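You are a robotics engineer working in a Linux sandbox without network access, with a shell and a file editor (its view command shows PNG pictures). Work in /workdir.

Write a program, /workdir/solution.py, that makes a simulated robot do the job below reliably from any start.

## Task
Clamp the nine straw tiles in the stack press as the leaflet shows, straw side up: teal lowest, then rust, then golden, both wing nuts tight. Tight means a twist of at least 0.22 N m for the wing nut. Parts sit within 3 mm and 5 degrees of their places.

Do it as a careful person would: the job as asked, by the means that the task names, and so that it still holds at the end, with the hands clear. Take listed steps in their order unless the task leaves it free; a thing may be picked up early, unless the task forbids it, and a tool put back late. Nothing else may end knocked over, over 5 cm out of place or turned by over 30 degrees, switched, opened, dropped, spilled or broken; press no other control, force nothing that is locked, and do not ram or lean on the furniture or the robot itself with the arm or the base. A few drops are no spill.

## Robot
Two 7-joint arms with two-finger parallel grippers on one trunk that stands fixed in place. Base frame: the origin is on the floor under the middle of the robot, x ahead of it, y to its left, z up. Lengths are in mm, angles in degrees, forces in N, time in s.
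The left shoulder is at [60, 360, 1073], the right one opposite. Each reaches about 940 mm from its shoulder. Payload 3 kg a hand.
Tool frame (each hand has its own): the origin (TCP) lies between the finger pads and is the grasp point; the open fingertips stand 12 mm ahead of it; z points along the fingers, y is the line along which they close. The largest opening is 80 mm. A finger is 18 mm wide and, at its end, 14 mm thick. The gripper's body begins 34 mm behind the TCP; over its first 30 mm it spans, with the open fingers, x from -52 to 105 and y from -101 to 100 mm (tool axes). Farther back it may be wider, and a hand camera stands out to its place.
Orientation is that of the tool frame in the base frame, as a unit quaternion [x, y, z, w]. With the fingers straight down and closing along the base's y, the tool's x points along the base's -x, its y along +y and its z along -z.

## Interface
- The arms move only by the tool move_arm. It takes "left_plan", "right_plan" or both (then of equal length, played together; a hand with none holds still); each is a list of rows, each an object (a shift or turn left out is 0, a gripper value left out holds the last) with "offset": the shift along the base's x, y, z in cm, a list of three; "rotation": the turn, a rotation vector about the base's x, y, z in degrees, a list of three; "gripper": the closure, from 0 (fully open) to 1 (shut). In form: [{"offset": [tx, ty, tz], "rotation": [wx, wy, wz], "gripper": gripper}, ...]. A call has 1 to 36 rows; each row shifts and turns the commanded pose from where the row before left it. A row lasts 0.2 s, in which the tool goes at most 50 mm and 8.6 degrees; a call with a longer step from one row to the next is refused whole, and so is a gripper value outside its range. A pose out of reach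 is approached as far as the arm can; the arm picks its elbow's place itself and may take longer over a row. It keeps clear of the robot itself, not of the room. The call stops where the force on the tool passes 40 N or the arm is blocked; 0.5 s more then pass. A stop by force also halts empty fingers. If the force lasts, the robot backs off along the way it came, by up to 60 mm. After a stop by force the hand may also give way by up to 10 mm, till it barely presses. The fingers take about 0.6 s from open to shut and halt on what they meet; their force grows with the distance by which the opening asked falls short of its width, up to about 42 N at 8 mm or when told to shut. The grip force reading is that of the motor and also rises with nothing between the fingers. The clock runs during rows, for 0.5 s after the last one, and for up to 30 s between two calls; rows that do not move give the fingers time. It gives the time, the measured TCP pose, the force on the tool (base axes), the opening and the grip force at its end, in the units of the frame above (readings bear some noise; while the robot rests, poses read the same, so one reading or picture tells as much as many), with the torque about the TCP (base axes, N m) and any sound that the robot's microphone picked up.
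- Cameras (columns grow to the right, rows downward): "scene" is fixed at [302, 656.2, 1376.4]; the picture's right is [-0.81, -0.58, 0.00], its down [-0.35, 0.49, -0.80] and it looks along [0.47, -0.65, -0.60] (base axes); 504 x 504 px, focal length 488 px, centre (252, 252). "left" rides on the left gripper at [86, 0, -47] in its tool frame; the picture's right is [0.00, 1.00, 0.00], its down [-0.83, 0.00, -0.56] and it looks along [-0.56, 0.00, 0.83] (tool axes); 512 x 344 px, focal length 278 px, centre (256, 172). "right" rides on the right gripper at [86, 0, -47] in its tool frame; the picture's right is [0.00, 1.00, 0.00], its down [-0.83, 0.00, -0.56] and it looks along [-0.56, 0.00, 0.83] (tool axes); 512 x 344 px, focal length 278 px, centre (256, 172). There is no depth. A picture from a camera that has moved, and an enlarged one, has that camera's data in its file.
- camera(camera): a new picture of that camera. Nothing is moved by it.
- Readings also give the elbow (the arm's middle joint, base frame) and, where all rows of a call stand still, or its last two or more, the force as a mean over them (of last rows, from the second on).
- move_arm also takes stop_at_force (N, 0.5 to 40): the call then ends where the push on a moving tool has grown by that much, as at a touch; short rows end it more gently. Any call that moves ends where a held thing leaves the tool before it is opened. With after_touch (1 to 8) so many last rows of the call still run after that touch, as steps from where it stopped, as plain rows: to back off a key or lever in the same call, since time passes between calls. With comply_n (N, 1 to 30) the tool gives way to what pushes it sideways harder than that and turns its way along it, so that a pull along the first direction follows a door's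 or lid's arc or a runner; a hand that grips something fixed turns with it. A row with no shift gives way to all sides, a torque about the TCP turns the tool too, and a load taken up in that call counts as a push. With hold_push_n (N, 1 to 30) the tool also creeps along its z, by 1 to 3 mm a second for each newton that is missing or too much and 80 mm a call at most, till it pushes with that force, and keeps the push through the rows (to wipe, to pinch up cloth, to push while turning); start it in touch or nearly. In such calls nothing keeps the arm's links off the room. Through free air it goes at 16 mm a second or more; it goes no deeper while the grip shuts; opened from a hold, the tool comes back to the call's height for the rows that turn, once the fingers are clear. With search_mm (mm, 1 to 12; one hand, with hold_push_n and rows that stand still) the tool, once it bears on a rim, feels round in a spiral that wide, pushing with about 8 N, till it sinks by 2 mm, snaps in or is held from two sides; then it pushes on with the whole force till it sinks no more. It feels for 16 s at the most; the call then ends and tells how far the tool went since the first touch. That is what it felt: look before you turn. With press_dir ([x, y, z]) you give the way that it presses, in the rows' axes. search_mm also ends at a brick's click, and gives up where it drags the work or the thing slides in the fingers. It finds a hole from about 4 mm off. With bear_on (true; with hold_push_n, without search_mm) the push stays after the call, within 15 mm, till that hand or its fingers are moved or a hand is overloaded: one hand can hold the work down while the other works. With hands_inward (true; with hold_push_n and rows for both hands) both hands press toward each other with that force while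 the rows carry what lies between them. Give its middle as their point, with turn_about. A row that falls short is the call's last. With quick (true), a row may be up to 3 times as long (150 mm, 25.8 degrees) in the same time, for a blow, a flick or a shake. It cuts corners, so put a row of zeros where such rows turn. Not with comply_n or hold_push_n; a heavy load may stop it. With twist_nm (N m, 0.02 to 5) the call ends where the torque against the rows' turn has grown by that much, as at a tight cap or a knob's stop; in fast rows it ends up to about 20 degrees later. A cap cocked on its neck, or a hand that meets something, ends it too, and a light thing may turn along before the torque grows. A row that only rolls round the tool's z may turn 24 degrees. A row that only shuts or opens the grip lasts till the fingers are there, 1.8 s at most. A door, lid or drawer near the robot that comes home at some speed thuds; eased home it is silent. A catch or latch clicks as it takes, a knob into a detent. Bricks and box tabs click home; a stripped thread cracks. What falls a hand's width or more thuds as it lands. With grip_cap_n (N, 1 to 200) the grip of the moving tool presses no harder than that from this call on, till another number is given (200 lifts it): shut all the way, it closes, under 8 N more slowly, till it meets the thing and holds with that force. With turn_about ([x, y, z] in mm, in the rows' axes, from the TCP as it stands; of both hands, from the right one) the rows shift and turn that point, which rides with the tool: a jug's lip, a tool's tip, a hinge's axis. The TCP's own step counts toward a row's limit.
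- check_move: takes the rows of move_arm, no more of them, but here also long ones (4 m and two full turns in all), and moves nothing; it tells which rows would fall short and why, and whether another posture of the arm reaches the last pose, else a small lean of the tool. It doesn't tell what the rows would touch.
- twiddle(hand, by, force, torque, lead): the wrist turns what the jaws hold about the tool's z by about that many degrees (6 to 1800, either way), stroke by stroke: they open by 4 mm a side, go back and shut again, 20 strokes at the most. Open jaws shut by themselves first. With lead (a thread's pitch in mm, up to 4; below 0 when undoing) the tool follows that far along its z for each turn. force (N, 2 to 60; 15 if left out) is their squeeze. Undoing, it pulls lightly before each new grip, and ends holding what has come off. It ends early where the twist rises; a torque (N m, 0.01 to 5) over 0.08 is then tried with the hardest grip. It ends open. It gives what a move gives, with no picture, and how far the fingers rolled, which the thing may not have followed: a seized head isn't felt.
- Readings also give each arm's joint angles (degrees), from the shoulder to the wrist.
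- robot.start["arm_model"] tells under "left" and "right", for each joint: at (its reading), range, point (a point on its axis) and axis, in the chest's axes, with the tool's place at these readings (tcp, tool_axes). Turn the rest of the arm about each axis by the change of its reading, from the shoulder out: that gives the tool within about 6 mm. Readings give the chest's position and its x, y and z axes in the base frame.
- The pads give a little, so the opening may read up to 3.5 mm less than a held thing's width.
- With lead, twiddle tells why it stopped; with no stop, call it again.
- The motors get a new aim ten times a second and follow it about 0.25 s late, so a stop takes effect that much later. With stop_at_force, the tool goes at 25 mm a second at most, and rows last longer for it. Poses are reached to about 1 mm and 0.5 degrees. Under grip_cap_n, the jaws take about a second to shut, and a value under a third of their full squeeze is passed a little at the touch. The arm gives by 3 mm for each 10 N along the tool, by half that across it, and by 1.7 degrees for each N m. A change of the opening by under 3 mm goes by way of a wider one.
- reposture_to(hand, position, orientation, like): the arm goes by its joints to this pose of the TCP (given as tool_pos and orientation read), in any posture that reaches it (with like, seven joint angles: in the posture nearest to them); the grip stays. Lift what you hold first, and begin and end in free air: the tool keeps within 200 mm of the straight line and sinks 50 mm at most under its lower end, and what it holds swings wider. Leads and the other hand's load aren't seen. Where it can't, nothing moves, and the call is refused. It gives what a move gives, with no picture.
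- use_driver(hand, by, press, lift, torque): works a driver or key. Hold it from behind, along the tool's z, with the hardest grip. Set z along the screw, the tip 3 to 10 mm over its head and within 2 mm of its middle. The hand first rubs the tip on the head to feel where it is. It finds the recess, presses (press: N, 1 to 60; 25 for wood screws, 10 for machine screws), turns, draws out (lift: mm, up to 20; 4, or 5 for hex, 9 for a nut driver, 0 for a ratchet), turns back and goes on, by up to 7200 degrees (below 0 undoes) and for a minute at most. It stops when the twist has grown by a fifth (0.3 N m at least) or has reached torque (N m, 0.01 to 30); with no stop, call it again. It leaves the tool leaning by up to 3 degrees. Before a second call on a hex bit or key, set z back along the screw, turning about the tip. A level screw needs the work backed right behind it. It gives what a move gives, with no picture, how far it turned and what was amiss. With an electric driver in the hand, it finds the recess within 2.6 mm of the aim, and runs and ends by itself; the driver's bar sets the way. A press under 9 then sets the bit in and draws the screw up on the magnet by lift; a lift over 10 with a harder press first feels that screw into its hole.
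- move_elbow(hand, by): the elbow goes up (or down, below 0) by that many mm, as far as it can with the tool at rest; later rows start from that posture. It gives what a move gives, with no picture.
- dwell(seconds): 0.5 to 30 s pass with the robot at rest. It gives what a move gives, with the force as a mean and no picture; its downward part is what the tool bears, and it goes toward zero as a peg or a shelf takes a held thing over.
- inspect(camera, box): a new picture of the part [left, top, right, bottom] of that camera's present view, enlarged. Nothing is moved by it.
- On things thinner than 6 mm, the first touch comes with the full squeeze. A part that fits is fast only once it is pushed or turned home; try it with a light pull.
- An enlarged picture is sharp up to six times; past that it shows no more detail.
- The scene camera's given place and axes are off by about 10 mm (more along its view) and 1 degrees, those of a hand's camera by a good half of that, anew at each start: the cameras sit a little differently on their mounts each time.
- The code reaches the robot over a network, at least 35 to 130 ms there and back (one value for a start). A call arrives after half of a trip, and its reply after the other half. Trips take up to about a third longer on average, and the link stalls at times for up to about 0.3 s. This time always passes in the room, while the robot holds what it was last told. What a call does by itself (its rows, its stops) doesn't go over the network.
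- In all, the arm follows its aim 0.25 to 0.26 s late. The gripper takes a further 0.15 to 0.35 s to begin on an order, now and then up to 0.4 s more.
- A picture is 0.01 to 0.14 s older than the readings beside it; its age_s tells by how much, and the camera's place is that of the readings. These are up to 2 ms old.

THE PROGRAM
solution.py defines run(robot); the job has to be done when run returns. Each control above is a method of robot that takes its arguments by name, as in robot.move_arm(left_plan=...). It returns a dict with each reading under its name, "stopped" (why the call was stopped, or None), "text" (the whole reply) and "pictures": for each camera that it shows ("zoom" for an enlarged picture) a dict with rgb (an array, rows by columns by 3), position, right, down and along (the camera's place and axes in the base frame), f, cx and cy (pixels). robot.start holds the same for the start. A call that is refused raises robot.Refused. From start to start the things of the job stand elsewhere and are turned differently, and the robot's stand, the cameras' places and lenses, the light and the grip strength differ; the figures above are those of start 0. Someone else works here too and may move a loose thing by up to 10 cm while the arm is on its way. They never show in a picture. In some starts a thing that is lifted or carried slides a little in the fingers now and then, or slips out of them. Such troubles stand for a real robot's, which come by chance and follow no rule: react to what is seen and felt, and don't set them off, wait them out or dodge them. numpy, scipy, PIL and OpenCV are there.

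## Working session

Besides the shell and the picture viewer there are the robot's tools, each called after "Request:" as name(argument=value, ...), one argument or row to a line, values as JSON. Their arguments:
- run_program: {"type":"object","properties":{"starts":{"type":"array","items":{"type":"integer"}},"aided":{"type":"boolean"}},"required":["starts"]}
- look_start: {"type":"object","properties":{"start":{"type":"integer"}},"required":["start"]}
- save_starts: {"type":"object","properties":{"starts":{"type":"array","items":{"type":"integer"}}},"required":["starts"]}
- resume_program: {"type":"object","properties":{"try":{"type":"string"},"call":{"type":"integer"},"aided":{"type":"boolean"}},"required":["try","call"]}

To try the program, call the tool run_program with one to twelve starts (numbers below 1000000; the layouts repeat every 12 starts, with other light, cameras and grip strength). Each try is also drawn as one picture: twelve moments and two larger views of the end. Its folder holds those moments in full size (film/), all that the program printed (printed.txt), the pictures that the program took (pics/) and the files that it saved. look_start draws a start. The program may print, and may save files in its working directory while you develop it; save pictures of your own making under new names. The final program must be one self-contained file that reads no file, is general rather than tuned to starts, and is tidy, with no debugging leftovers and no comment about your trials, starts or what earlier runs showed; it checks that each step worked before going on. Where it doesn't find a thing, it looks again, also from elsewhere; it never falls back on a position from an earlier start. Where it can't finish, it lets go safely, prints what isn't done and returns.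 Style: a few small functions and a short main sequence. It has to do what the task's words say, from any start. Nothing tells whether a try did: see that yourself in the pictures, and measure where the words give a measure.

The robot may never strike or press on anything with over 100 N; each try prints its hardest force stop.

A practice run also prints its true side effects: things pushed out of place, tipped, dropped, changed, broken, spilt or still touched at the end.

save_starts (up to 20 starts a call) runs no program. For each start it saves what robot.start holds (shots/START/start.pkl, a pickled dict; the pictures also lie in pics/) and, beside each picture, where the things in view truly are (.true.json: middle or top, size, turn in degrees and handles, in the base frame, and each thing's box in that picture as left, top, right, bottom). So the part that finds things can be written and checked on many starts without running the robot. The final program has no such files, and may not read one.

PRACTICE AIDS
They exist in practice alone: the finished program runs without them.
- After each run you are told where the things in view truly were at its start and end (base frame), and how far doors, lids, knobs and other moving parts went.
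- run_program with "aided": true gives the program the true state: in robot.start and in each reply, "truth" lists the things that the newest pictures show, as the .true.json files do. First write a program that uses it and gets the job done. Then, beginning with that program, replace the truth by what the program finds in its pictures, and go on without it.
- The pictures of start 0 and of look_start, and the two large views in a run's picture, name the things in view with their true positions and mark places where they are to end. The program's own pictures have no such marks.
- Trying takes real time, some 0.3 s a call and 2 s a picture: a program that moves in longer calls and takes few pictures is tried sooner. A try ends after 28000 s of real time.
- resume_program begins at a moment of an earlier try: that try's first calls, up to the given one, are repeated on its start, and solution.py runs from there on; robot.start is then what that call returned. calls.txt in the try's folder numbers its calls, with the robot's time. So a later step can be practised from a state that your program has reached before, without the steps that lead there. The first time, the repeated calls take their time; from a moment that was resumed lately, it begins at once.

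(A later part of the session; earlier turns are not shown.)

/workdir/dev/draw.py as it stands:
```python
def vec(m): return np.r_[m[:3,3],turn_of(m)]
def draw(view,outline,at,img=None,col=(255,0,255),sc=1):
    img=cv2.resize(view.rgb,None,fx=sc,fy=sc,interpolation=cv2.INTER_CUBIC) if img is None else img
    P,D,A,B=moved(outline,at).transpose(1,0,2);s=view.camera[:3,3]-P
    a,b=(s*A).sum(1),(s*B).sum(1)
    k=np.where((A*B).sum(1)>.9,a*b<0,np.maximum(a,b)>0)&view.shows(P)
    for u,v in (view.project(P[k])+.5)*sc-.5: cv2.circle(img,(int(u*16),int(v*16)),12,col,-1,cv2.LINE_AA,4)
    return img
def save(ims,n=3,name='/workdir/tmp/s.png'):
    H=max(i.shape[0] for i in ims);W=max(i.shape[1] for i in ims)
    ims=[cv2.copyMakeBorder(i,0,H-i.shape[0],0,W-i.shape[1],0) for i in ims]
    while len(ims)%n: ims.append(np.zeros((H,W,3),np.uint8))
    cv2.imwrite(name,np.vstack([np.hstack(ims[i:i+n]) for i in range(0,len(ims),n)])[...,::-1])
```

```bash
cd /workdir; wc -l src/*; cat dev/build.sh; cat dev/x.py
```

```text
   76 src/10_geometry.py
   71 src/20_view.py
  113 src/30_edges.py
  110 src/40_parts.py
  227 src/45_detect.py
  192 src/50_hand.py
  126 src/60_plan.py
  301 src/70_actions.py
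   82 src/80_nuts.py
   55 src/90_main.py
 1353 total
#!/bin/bash
cd /workdir; cat src/[0-9]*.py "$@" > solution.py; python3 -m py_compile solution.py && wc -l solution.py

def anyhow(F, kind): return {key: Way(0, None) for key in product(F.hands, range(len(kind.grips)))}
def topple(F, n):
    global BAR_TOP
    BAR_TOP = 70
    for layer in ((CAUL, 0, 24), (CAUL, 0, 38), (BAR, 0, 52)): persist(F, F.add, *layer)
    for k in range(6):
        def step():
            c = F.fetch(NUT, {key: Way(0, None) for key in product(F.hands, (0, 1))}); h = c.hand
            log('GOT IT', k, echo=True)
            if k == 5: return F.set_down(h, safe_spot(F.bench, h))
            h.play([{'rotation': [5, 5 * (-1) ** k, 0]}] * (1 + k % 3) + [{}])
            h.set_width(40); h.load = None; log('dropped', k)
        persist(F, step); F.recover()
def heaps(F, n):
    rng = np.random.default_rng(n)
    for k, (kind, on) in enumerate([(TEAL, 'tile'), (RUST, 'base'), (GOLDEN, 'tile'), (TEAL, 'edge'), (CAUL, 'plank'), (RUST, 'tile'), (TEAL, 'tile')]):
        def step():
            ends = {key: w for key, w in anyhow(F, kind).items() if abs(F.hands[0].stance(kind.grips[key[1]].tool)[4]) < 11}
            c = F.fetch(kind, ends); h = c.hand
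            others = sorted([t for t in F.bench.loose if t.kind in (PLANKS if on == 'plank' else TILES)], key=lambda t: norm(t.at[:2, 3] - [680, 250 * h.sign]))
            a = rng.uniform(0, 6.3)
            xy = {'base': apply(F.base, [rng.uniform(-50, 0), rng.uniform(-8, 8), 0])[:2], 'edge': apply(F.base, [-20, 55, 0])[:2], 'plank': others[0].at[:2, 3] + [35, 10]}.get(on, others[0].at[:2, 3] + rng.uniform(22, 36) * np.array([np.cos(a), np.sin(a)]))
            part = h.at @ h.load.at
            F.go(h, pose(*xy - part[:2, 3], 75) @ h.at); h.set_width(80); h.load = None; log('dropped', kind.name, on, xy)
        persist(F, step); F.recover()
        def again():
            for _ in range(4):
                F.find(kind)
                if not F.strays(): break
                F.put_right(F.strays()[0])
            log('CLEARED' if not F.bench.misses(kind) and not F.strays() else 'MISSING', kind.name, on, echo=True)
        persist(F, again)
def main(robot):
    n = int(os.getcwd().split('start')[-1])
    if not 100 <= n < 300: return _run(robot)
    F = Fitter(robot); DEV['limit'] = 1800
    try:
        for h in F.hands: F.calibrate(h)
        (topple if n < 200 else heaps)(F, n)
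    except Trouble: log('GAVE UP', echo=True)
DEV['main'] = main
```

```bash
cd /workdir; cat dev/hooks.py; cat tmp/show.sh; cat tmp/ed.py
```

```text
# ---- dev hooks
import pickle, time, sys, os
exec(open('/workdir/dev/draw.py').read())
np.set_printoptions(precision=1, suppress=True, linewidth=200)
DEV = dict(n=0, clock=0.0, log=open('dev.txt', 'w', buffering=1))
def log(*a, echo=False):
    print('%6.1f' % DEV['clock'], *a, file=DEV['log'])
    if echo: print('%6.1f' % DEV['clock'], *a)
def caller(skip=('play', 'move', 'settle', 'travel', 'go', 'rise', 'roll', 'bear_down', '_play', '_fit', 'wrapped', 'set_width', '<listcomp>', '<genexpr>', '<dictcomp>')):
    f = sys._getframe(2); last = ''
    while f.f_code.co_name in skip: last = f.f_code.co_name; f = f.f_back
    return f.f_code.co_name + '.' + last
_note0, _play0, _fit0 = Hand.note, Hand.play, fit
def _note(self, reply):
    DEV['clock'] = reply.get('clock', DEV['clock']); self.reply = reply
    t = reply.get('text', '').lower()
    for w in ('crack', 'thud', 'click', 'sound', 'heard'):
        if w in t and DEV['clock'] > 0: log('SOUND', t[max(0, t.index(w) - 40):t.index(w) + 60].replace('\n', ' ')); break
    return _note0(self, reply)
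def _play(self, rows, **o):
    t0 = time.time()
    stop = _play0(self, rows, **o)
    if time.time() - t0 > 15: log('SLOW', round(time.time() - t0), caller())
    log(self.side[0], caller(), len(rows), o or '', self.stance(self.at), 'w', self.width, 'F', self.force, 'M', self.moment.round(2).tolist(), 'q', np.int32(self.reply[self.side+'_joint angles']), 'el', np.int32(self.reply[self.side+'_elbow']), (stop or '')[:150])
    if self.side == 'right': DEV['elbow'] = min(DEV.get('elbow', 0), self.reply['right_elbow'][1])
    return stop
def _fit(outline, guess, views, spread, reach, *a, **k):
    at, share = _fit0(outline, guess, views, spread, reach, *a, **k)
    who = caller()
    if not who.startswith(('detect', 'fit_fallen', 'match_nut')):
        DEV['n'] += 1
        log('  fit', DEV['n'], who, 'change', vec(inv(guess) @ at).round(2).tolist(), 'share %.2f' % share, 'at', vec(at))
        cv2.imwrite('fit%03d.jpg' % DEV['n'], draw(views[0], outline, at, sc=2)[..., ::-1], [1, 85])
        pickle.dump((outline, guess, [(v.rgb, v.f, v.centre, v.camera, v.blockers) for v in views], spread, reach, at, share, who), open('fit%03d.pkl' % DEV['n'], 'wb'))
    return at, share
Hand.note, Hand.play, fit = _note, _play, _fit
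def _trouble(self, *a):
    Exception.__init__(self, *a); DEV['troubles'] = DEV.get('troubles', 0) + 1; log('TROUBLE', str(a[0])[:150], echo=DEV['troubles'] < 7)
Trouble.__init__ = _trouble
def wrap(cls, name, before=None, after=None):
    f = getattr(cls, name)
    def wrapped(self, *a, **k):
        if before: before(self, *a)
        r = f(self, *a, **k)
        if after: after(self, r, *a)
        return r
    setattr(cls, name, wrapped)
wrap(Fitter, 'drag', lambda F, t: log('drag', t.kind.name, t.at[:2, 3]))
wrap(Fitter, 'take', lambda F, c: log('carry' if c.final else 'relay', c.thing.kind.name, c.hand.side, round(c.cost), c.hand.stance(c.start @ c.grip.tool), c.hand.stance(c.end @ c.grip.tool) if c.end is not None else ''))
wrap(Fitter, 'lower', None, lambda F, r, h, tool: log('short', h.load.kind.name, round((h.at @ h.load.at - tool @ h.load.at)[2, 3], 1), r))
def _step(F, k, x, z):
    save_state(F, 'state_%d_%d.pkl' % (z, x)); log('STEP', z, x)
wrap(Fitter, 'add', _step)
def save_state(F, name='state.pkl'):
    b = F.bench; T = lambda ts: [(t.kind.name, t.at) for t in ts]
    pickle.dump((T(b.stack), T(b.loose), b.clutter, b.leaflet, [(h.mount_error, T([h.load] if h.load else []), h.height_error) for h in F.hands]), open(name, 'wb'))
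def load_state(F, name):
    K = {k.name: k for k in (BASE, FLIPPED, TOPPLED, *LOOSE)}; T = lambda ts: [Thing(K[n], a) for n, a in ts]; b = F.bench
    s, l, b.clutter, b.leaflet, hs = pickle.load(open(name, 'rb')); b.stack, b.loose = T(s), T(l)
    for h, (e, ld, he) in zip(F.hands, hs): h.mount_error = e; h.load = (T(ld) or [None])[0]; h.height_error = he
wrap(Hand, 'feel_wall', None, lambda h, r, way: log('WALL', r))
wrap(Hand, 'twist', None, lambda h, r: log('TWIST', h.side, '%.2f' % r))
def truth_of(F, h, name, place):
    T = h.robot.camera(camera=h.side).get('truth', [])
    T = [t for t in T if name in t['name']]
    if not T: return None
    t = min(T, key=lambda t: norm(np.array(t['centre']) - place)); return np.array(t['centre']) - place, t['yaw'], t['tilt']
_match0 = match_nut
def match_nut(view, guess):
    r = _match0(view, guess); DEV['n'] += 1; log('  match', DEV['n'], r[0].name, vec(r[1]), '%.2f' % r[2])
    pickle.dump((None, guess, [(v.rgb, v.f, v.centre, v.camera, v.blockers) for v in [view]], 0, 0, r[1], r[2], 'match'), open('fit%03d.pkl' % DEV['n'], 'wb'))
    return r
wrap(Fitter, 'turn_over', lambda F, h: log('turn over'))
wrap(Fitter, 'stand_up', lambda F, h: log('stand up'))
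wrap(Fitter, 'put_right', lambda F, t: log('put right', t.kind.name, vec(t.at)))
wrap(Screwing, 'leave', lambda S: log('NUT', S.hand.side, 'yaw %.0f' % (S.hand.stance(S.hand.at)[3] - S.hand.middle_yaw(S.hand.at)), 'level %.1f' % (S.tool[2, 3] - 755), 'w', S.hand.width))
def _fallen(b, views, kind):
    DEV['n'] += 1; log('FALLEN?', kind.name, DEV['n']); T = lambda ts: [(t.kind.name, t.at) for t in ts]
    pickle.dump((kind.name, [(v.rgb, v.f, v.centre, v.camera, v.blockers) for v in views], T(b.stack), T(b.loose), b.clutter, b.leaflet), open('fallen%03d.pkl' % DEV['n'], 'wb'))
wrap(Bench, 'find_fallen', _fallen)
class Overtime(Exception): pass
_note1 = Hand.note
def _note2(self, reply):
    if reply.get('clock', 0) > DEV.get('limit', 2700): raise Overtime
    return _note1(self, reply)
Hand.note = _note2
_run = run
def run(robot):
    try: DEV.get('main', _run)(robot)
    except Overtime: print('OVERTIME')
#!/bin/bash
# show.sh run from to [grep -v pattern] [width]
sed 's/ q \[[^]]*\] el \[[^]]*\]//; s/{[^}]*}//; s/ M \[[^]]*\]//; s/stopped in row //; s/(\(left\|right\) hand): //; s/  */ /g' /workdir/runs/$1/dev.txt | awk -v a=$2 -v b=$3 '$1>=a && $1<=b' | grep -v "${4:-survey\|park\|find_fallen}" | cut -c1-${5:-140}
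def sub(f, a, b):
    s = open(f).read(); assert s.count(a) >= 1, (f, a[:60]); open(f, 'w').write(s.replace(a, b, 1))
def between(f, a, z, b):
    s = open(f).read(); i = s.index(a); j = s.index(z, i) if z else len(s); open(f, 'w').write(s[:i] + b + s[j:])
G,V,E,P,D,H,L,A,N,M=['/workdir/src/'+n+'.py' for n in '10_geometry 20_view 30_edges 40_parts 45_detect 50_hand 60_plan 70_actions 80_nuts 90_main'.split()]
K='/workdir/dev/hooks.py'
```

```bash
cd /workdir; cat src/10_geometry.py src/20_view.py src/30_edges.py src/40_parts.py
```

```text
"""Loads the stack press: teal tiles, caul, rust tiles, caul, golden tiles, bar, washers, wing nuts."""
from collections import namedtuple
from contextlib import suppress
from copy import copy
from itertools import islice, product

import cv2
import numpy as np
from numpy.linalg import inv, norm
from scipy.ndimage import gaussian_filter1d
from scipy.optimize import least_squares
from scipy.spatial.transform import Rotation


class Trouble(Exception):
    """A step did not work."""


# ---------------------------------------------------------------- geometry

def pose(x=0.0, y=0.0, z=0.0, rx=0.0, ry=0.0, rz=0.0):
    """A 4 x 4 pose from a shift (mm) and a rotation vector (degrees)."""
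    m = np.eye(4)
    m[:3, :3] = Rotation.from_rotvec([rx, ry, rz], degrees=True).as_matrix()
    m[:3, 3] = x, y, z
    return m


def hand_pose(x, y, z, yaw=0.0, lean=0.0, roll=0.0):
    """Fingers down; at yaw 0 the camera is on the robot's side, and lean tips the hand that way."""
    return pose(x, y, z, rz=yaw) @ pose(ry=180 - lean) @ pose(rx=roll)


def apply(m, points):
    return np.asarray(points, float) @ m[:3, :3].T + m[:3, 3]


def turn_of(m):
    return Rotation.from_matrix(m[:3, :3]).as_rotvec(degrees=True)


def yaw_of(m):
    return np.degrees(np.arctan2(m[1, 0], m[0, 0]))


def tilt_of(m):
    return np.degrees(np.arccos(np.clip(m[2, 2], -1, 1)))


def gap(a, b):
    """Distance (mm) and angle (degrees) between two poses."""
    return norm(a[:3, 3] - b[:3, 3]), norm(turn_of(inv(a) @ b))


def level_grid(x_range, y_range, z, step):
    x, y = np.meshgrid(np.arange(*x_range, step), np.arange(*y_range, step))
    return np.dstack([x, y, np.full(x.shape, z)]).astype(float)


def hidden(eye, points, frame, box):
    """Which points are hidden from the eye by a box (two corners, in the given frame)."""
    eye, points = apply(inv(frame), eye), apply(inv(frame), points)
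    hits = (np.array(box)[:, None] - eye) / (points.reshape(-1, 3) - eye + 1e-9)
    enter, leave = hits.min(0).max(-1), hits.max(0).min(-1)
    return ((enter < leave) & (enter < 1) & (leave > 0)).reshape(points.shape[:-1])


def corners_of(boxes):
    return np.array([corner for box in boxes for corner in product(*np.transpose(box))])


def distance_to(boxes, points):
    """The least distance between some boxes (two corners each) and some points."""
    boxes = np.array(boxes, float)
    beyond = np.maximum(np.maximum(boxes[:, :1] - points, points - boxes[:, 1:]), 0)
    return np.sqrt((beyond ** 2).sum(-1).min(initial=1e6))


# ---------------------------------------------------------------- pictures

class View:
    """A hand camera's picture, with the camera's pose and the boxes (frame, corners) that block its sight."""

    def __init__(self, picture, blockers):
        self.rgb, self.f = picture["rgb"], picture["f"]
        self.shades = np.log(self.rgb.astype(np.float32) + 40)
        self.centre = np.array([picture["cx"], picture["cy"]]) - 0.5
        self.stated = np.eye(4)
        axes = np.column_stack([picture["right"], picture["down"], picture["along"]])
        self.stated[:3, :3] = Rotation.from_matrix(axes).as_matrix()
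        self.stated[:3, 3] = picture["position"]
        self.camera, self.blockers = self.stated, blockers

    def project(self, points):
        q = apply(inv(self.camera), points)
        return q[..., :2] / np.maximum(q[..., 2:], 1.0) * self.f + self.centre

    def shows(self, points, margin=3):
        """Which points lie in the picture and are not behind a blocker."""
        uv = self.project(points)
        seen = ((uv > margin) & (uv < np.array(self.rgb.shape[1::-1]) - 1 - margin)).all(-1)
        for frame, box in self.blockers:
            seen[seen] = ~hidden(self.camera[:3, 3], points[seen], frame, box)
        return seen

    def past(self, things):
        """The same view, with these things in the way too."""
        view = copy(self)
        view.blockers = self.blockers + [(thing.at, box) for thing in things for box in thing.kind.boxes]
        return view

    def from_above(self, grid):
        """The picture's colours at a grid of places, and where these can be seen."""
        uv = self.project(grid).astype(np.float32)
        return cv2.remap(self.rgb, uv[..., 0], uv[..., 1], cv2.INTER_CUBIC), self.shows(grid)


def find_mount_error(views, table_z):
    """The camera's offset on its mount: the one with which rays to the same features meet."""
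    step = 0.6
    grid = level_grid((560, 1000), (-300, 300), table_z + 15, step)
    sift, found = cv2.SIFT_create(contrastThreshold=0.015), []
    for view in views:
        colours, seen = view.from_above(grid)
        seen = cv2.erode(seen.astype(np.uint8), np.ones((15, 15), np.uint8))
        keys, codes = sift.detectAndCompute(cv2.cvtColor(colours, cv2.COLOR_RGB2GRAY), seen)
        found.append((grid[0, 0] + [[(k.pt[0] - 0.25) * step, (k.pt[1] - 0.25) * step, 0] for k in keys], codes))
    pairs = []
    for i in range(len(views)):
        for j in range(i):
            for best, second in cv2.BFMatcher().knnMatch(found[i][1], found[j][1], k=2):
                a, b = found[i][0][best.queryIdx], found[j][0][best.trainIdx]
                if best.distance < 0.75 * second.distance and norm(a - b) < 40:
                    pairs.append([(i, *apply(inv(views[i].camera), a)), (j, *apply(inv(views[j].camera), b))])
    pairs = np.array(pairs)
    stated = np.array([view.stated for view in views])[pairs[..., 0].astype(int)]

    def misses(error):
        cameras = stated @ pose(*error)
        rays = np.einsum("nkij,nkj->nki", cameras[..., :3, :3], pairs[..., 1:])
        across = np.cross(rays[:, 0], rays[:, 1])
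        return ((cameras[:, 0, :3, 3] - cameras[:, 1, :3, 3]) * across).sum(1) / norm(across, axis=1)

    error = np.zeros(6)
    for scale in (2.0, 0.5, 0.2):
        error = least_squares(misses, error, loss="cauchy", f_scale=scale).x
    return pose(*error), int((abs(misses(error)) < 0.3).sum())


# ---------------------------------------------------------------- fitting outlines
# An outline is an array of edge samples: point, direction and the normals of the two faces that meet there.

def prism(corners, low, high, spacing=3.0, rims=(0, 1), uprights=True):
    """Edges of an upright prism over counter-clockwise corners; rims: 0 is the lower one, 1 the upper."""
    corners, rows = np.array(corners, float), []
    sides = np.roll(corners, -1, 0) - corners
    normals = sides[:, ::-1] * [1, -1] / norm(sides, axis=1, keepdims=True)
    for k, (start, side, normal) in enumerate(zip(corners, sides, normals)):
        count = max(1, round(norm(side) / spacing))
        for place in start + np.outer((np.arange(count) + 0.5) / count, side):
            rows += [[(*place, (low, high)[rim]), (*side / norm(side), 0), (*normal, 0), (0, 0, 2 * rim - 1)]
                     for rim in rims]
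        if uprights:
            rows += [[(*start, z), (0, 0, 1), (*normal, 0), (*normals[k - 1], 0)]
                     for z in np.arange(low + 2, high - 1, spacing)]
    return np.array(rows)


def rectangle(length, width, x=0.0):
    return np.array([(-1, -1), (1, -1), (1, 1), (-1, 1)]) * [length / 2, width / 2] + [x, 0]


def circle(diameter, x=0.0, count=24):
    angles = np.arange(count) * 2 * np.pi / count
    return np.column_stack([np.cos(angles), np.sin(angles)]) * diameter / 2 / np.cos(np.pi / count) + [x, 0]


def rim(corners, z, spacing=3.0):
    return prism(corners, z, z, spacing, rims=(1,), uprights=False)


def rounded_block(length, width, height, radius):
    """The level edges of a block, rounded off in facets of 20 degrees."""
    rings = []
    for angle in np.radians(range(-70, 71, 20)):
        inset = 2 * radius * (1 - np.cos(angle))
        ring = rim(rectangle(length - inset, width - inset),
                   (height - radius if angle > 0 else radius) + radius * np.sin(angle))
        ring[:, 3], ring[:, 2] = (ring[:, 2] * np.cos(a) + [0, 0, np.sin(a)] for a in angle + np.radians([-10, 10]))
        rings.append(ring)
    return np.vstack(rings)


def moved(outline, m):
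    outline = outline @ m[:3, :3].T
    outline[:, 0] += m[:3, 3]
    return outline


def edge_profiles(view, outline, at, reach):
    """Edge strength across the visible samples (out to reach, mm), and how a change of pose shifts each."""
    points, directions, face_a, face_b = moved(outline, at).transpose(1, 0, 2)
    sight = view.camera[:3, 3] - points
    facing = np.sort([(sight * face_a).sum(1), (sight * face_b).sum(1)], 0) / norm(sight, axis=1)
    rounded = (face_a * face_b).sum(1) > 0.9
    keep = np.where(rounded, facing.prod(0) < 0, facing[1] > 0.03) & view.shows(points)
    points, across = points[keep], np.cross(sight[keep], directions[keep])
    across /= norm(across, axis=1, keepdims=True)
    local = across @ at[:3, :3]
    shifts = np.hstack([local, np.radians(np.cross(outline[keep, 0], local))])
    if not keep.any():
        return np.zeros((0, STEPS.size)), shifts
    line = points[:, None] + across[:, None] * (reach * STEPS)[:, None]
    colours = 0
    for along in (-0.7, 0, 0.7):
        uv = view.project(line + along * directions[keep][:, None]).astype(np.float32)
        colours += cv2.remap(view.shades, uv[..., 0], uv[..., 1], cv2.INTER_LINEAR, borderMode=cv2.BORDER_REPLICATE)
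    pixel = np.median(norm(sight[keep], axis=1)) / view.f
    blur = max(0.6, 0.6 * pixel / (reach * (STEPS[1] - STEPS[0])))
    strength = norm(gaussian_filter1d(colours / 3, blur, axis=1, order=1, mode="nearest"), axis=2) * blur
    return strength / (strength.max(1, keepdims=True) + 0.02), shifts


STEPS = np.linspace(-1, 1, 41)


def fit(outline, guess, views, spread, reach):
    """Move the outline from its guess onto the pictures' edges.

    spread: how far off the guess may be, per axis of the part (mm, degrees); reach: the same for an edge (mm).
    Gives the pose and the share of samples that lie on an edge."""
    spread, change, share = np.array(spread, float), np.zeros(6), 0.0
    pixel = min(norm(view.camera[:3, 3] - guess[:3, 3]) / view.f for view in views)
    finest = max(1.2, 3 * pixel)
    trials = np.random.default_rng(0).uniform(-1, 1, (2500, 6)) * spread
    for stage, span in enumerate([reach, max(finest, reach / 2), max(finest, reach / 4), finest, finest]):
        found = [edge_profiles(view, outline, guess @ pose(*change), span) for view in views]
        strength, shifts = (np.vstack(part) for part in zip(*found))
        if len(shifts) < 10:
            return guess, 0.0
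        step, rows = np.zeros(6), np.arange(len(shifts))
        if stage < 2:
            tried = trials / 3 ** stage
            wide = np.pad(gaussian_filter1d(strength, 1.5, axis=1), ((0, 0), (1, 1)))
            cells = np.clip(np.rint(tried @ shifts.T / span * 20) + 21, 0, 42).astype(int)
            step = tried[wide[rows, cells].sum(1).argmax()]
        window = np.exp(-0.5 * ((STEPS - (shifts @ step)[:, None] / span) / (0.25 if stage < 2 else 0.5)) ** 2)
        peak = (strength * window)[:, 1:-1].argmax(1) + 1
        before, top, after = (strength[rows, peak + k] for k in (-1, 0, 1))
        nudge = np.clip((after - before) / np.maximum(2 * (2 * top - before - after), 1e-6), -1.5, 1.5)
        offsets = (STEPS[peak] + nudge / 20) * span
        for _ in range(6):
            misses = (offsets - shifts @ step) / (span / 6)
            weights = top ** 2 / (1 + misses ** 2) / (span / 3) ** 2
            prior = 1 / spread ** 2
            step = np.linalg.solve(shifts.T * weights @ shifts + np.diag(prior),
                                   shifts.T * weights @ offsets - prior * change)
        change = change + step
        share = np.mean((abs(misses) < 2) & (top > 0.4))
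    return guess @ pose(*change), share


# ---------------------------------------------------------------- the parts
# Each part's origin is the middle of its underside, with x along its length.

TABLE, BAR_TOP, STUD_TIP = 740, 94, 109  # above the floor; above the table
STUDS, POCKETS, BEAD, PITCH = (110, -110), (0, 60, -60), 2, 1.25
WING = [(8.5, 3), (17.5, 6), (20.8, 17.5), (18.8, 21.5), (13, 21.5), (6, 10.5)]

Grip = namedtuple("Grip", "cost tool span")  # tool: the tool's pose in the part's frame; span: between the fingers


def grips(span, tip_gap, offsets=(0,), leans=(0,), yaws=(0,), cost=0):
    """Grips with the fingertips tip_gap above the part's underside, at these offsets along it."""
    return [Grip(cost + abs(lean) / 5 + abs(offset - np.mean(offsets)) / 5,
                 hand_pose(offset, 0, tip_gap + 9 * abs(np.sin(np.radians(lean))), yaw, lean) @ pose(z=-12), span)
            for offset, lean, yaw in product(offsets, leans, yaws)]


class Kind:
    """size: length, width, height; turns: its symmetry about z; tints: see TINTS."""

    def __init__(self, name, size, outline, tints, turns, grips=(), footprint=None):
        self.name, self.size, self.outline = name, np.array(size), outline
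        self.tints, self.turns, self.grips = tints, turns, grips
        self.footprint = rectangle(*size[:2]) if footprint is None else np.array(footprint)
        self.boxes = [np.array([(-0.5, -0.5, 0), (0.5, 0.5, 1)]) * size]
        shares = np.linspace(0, 1, int(size[1] / 8) + 2)
        border = rim(self.footprint, size[2], 4)[:, 0]
        self.surface = np.vstack([border * [1, share, 1] for share in shares])


class Thing:
    def __init__(self, kind, at):
        self.kind, self.at = kind, at

    def corners(self):
        return apply(self.at, np.pad(self.kind.footprint, ((0, 0), (0, 1))))

    def lies_flat(self):
        return self.at[2, 3] < TABLE + 3 and tilt_of(self.at) < 3

    def covers(self, points, margin):
        return (abs(apply(inv(self.at), points)[..., :2]) < self.kind.size[:2] / 2 + margin).all(-1)


def beads(z):
    return np.vstack([rim(rectangle(179, 56), z + BEAD)]
                     + [rim(rectangle(49.6, 49.6, x)[::-1], z + BEAD) for x in POCKETS])


def plank(height):
    return np.vstack([prism(rectangle(254, 56), 0, height)]
                     + [rim(circle(9.7, x)[::-1], height) for x in STUDS])


def caul():
    edges = plank(12)
    return np.vstack([edges[(abs(edges[:, 0, 0]) > 90) | (edges[:, 0, 2] < 12)], beads(12)])


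def ring(diameter, bore, height):
    return np.vstack([prism(circle(diameter, count=36), 0, height), rim(circle(bore)[::-1], height)])


def wings():
    wing = prism(WING, -2.2, 2.2, 1.5)
    wing = wing[(wing[:, 0, 0] > 9) & (abs(wing[:, 1, 2]) < 0.5)]
    return np.vstack([moved(wing, pose(rz=turn) @ pose(rx=90)) for turn in (0, 180)])


def tile(name, *tints):
    return Kind(name, (48, 48, 10), prism(rectangle(48, 48), 0, 10, spacing=2), tints, 4,
                grips(48, 3.5, range(-15, 16, 5), range(-35, 26, 5)))


LEANS = range(-30, 21, 10)
PLANK_GRIPS = grips(56, 2, range(-80, -39, 10), LEANS)
BASE = Kind("base", (270, 90, 22), np.vstack([beads(22), rounded_block(270, 90, 22, 3)]
            + [prism(circle(8, x), 80, STUD_TIP - 2, rims=()) for x in STUDS]), ("grey", "brass"), 2)
BASE.boxes += [np.array([(x - 4, -4, 22), (x + 4, 4, STUD_TIP)]) for x in STUDS]
BASE.surface = np.vstack([BASE.surface] + [np.c_[circle(8, x, 8), [z] * 8]
                                           for x in STUDS for z in range(STUD_TIP, 20, -5)])
CAUL = Kind("caul", (254, 56, 12), caul(), ("straw", "brass", "plywood"), 2, PLANK_GRIPS)
for board in (BASE, CAUL):
    board.boxes.append(np.array([(-90, -28, 0), (90, 28, board.size[2] + BEAD)]))
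BAR = Kind("pressure bar", (254, 56, 18), plank(18), ("walnut", "rust"), 2, PLANK_GRIPS)
TEAL, RUST = tile("teal tile", "teal"), tile("rust tile", "rust", "walnut")
GOLDEN = tile("golden tile", "straw", "brass")
HUB_GRIPS = grips(17, 3, yaws=(22.5, -22.5))
ROUGH_GRIPS = grips(42, 2, leans=LEANS, yaws=range(0, 360, 30), cost=50)
NUT = Kind("wing nut", (42, 17.6, 22), np.vstack([ring(17.6, 8.4, 10), wings()]), ("brass", "straw"), 2,
           HUB_GRIPS + grips(42, 6, leans=LEANS, yaws=[90]) + ROUGH_GRIPS,
           [(-21, -3), (0, -10), (21, -3), (21, 3), (0, 10), (-21, 3)])
WASHER = Kind("washer", (24, 24, 8), ring(24, 9.3, 8), ("grey", "plywood"), 12,
              grips(24, 1.5, leans=LEANS), circle(24))
PLANKS, TILES = (CAUL, BAR), (TEAL, RUST, GOLDEN)
LOOSE = {CAUL: 2, BAR: 1, TEAL: 3, RUST: 3, GOLDEN: 3, NUT: 2, WASHER: 2}  # how many there are of each

# Parts that have fallen over are put right in their first grip; the others serve to get them into the open.
# A toppled nut has its wings towards +y.
FLIPPED = tile("upturned tile", "plywood")
FLIPPED.grips = grips(48, 3.5, cost=-50) + FLIPPED.grips
TOPPLED = Kind("toppled wing nut", (42, 24, 18), None, (), 1,
               [Grip(0, pose(y=4) @ grip.tool, 41) for grip in grips(41, 0.5, leans=[10], yaws=[-90])] + ROUGH_GRIPS)
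NEARLY_UPRIGHT = pose(y=-11, z=10, rx=-95)
NUT_SOLIDS = [[(x, y, z - 11) for x, y in circle(17.6) for z in (0, 10)],
              *([(side * x, y, z - 11) for x, z in WING for y in (-2.2, 2.2)] for side in (1, -1))]
NUT_RESTS = [(NUT, pose(z=11)), (TOPPLED, pose(z=7.5, rx=-122)),
             *((TOPPLED, pose(z=8.8, rx=-7) @ pose(ry=roll) @ pose(rx=-90)) for roll in (18, -18))]
```

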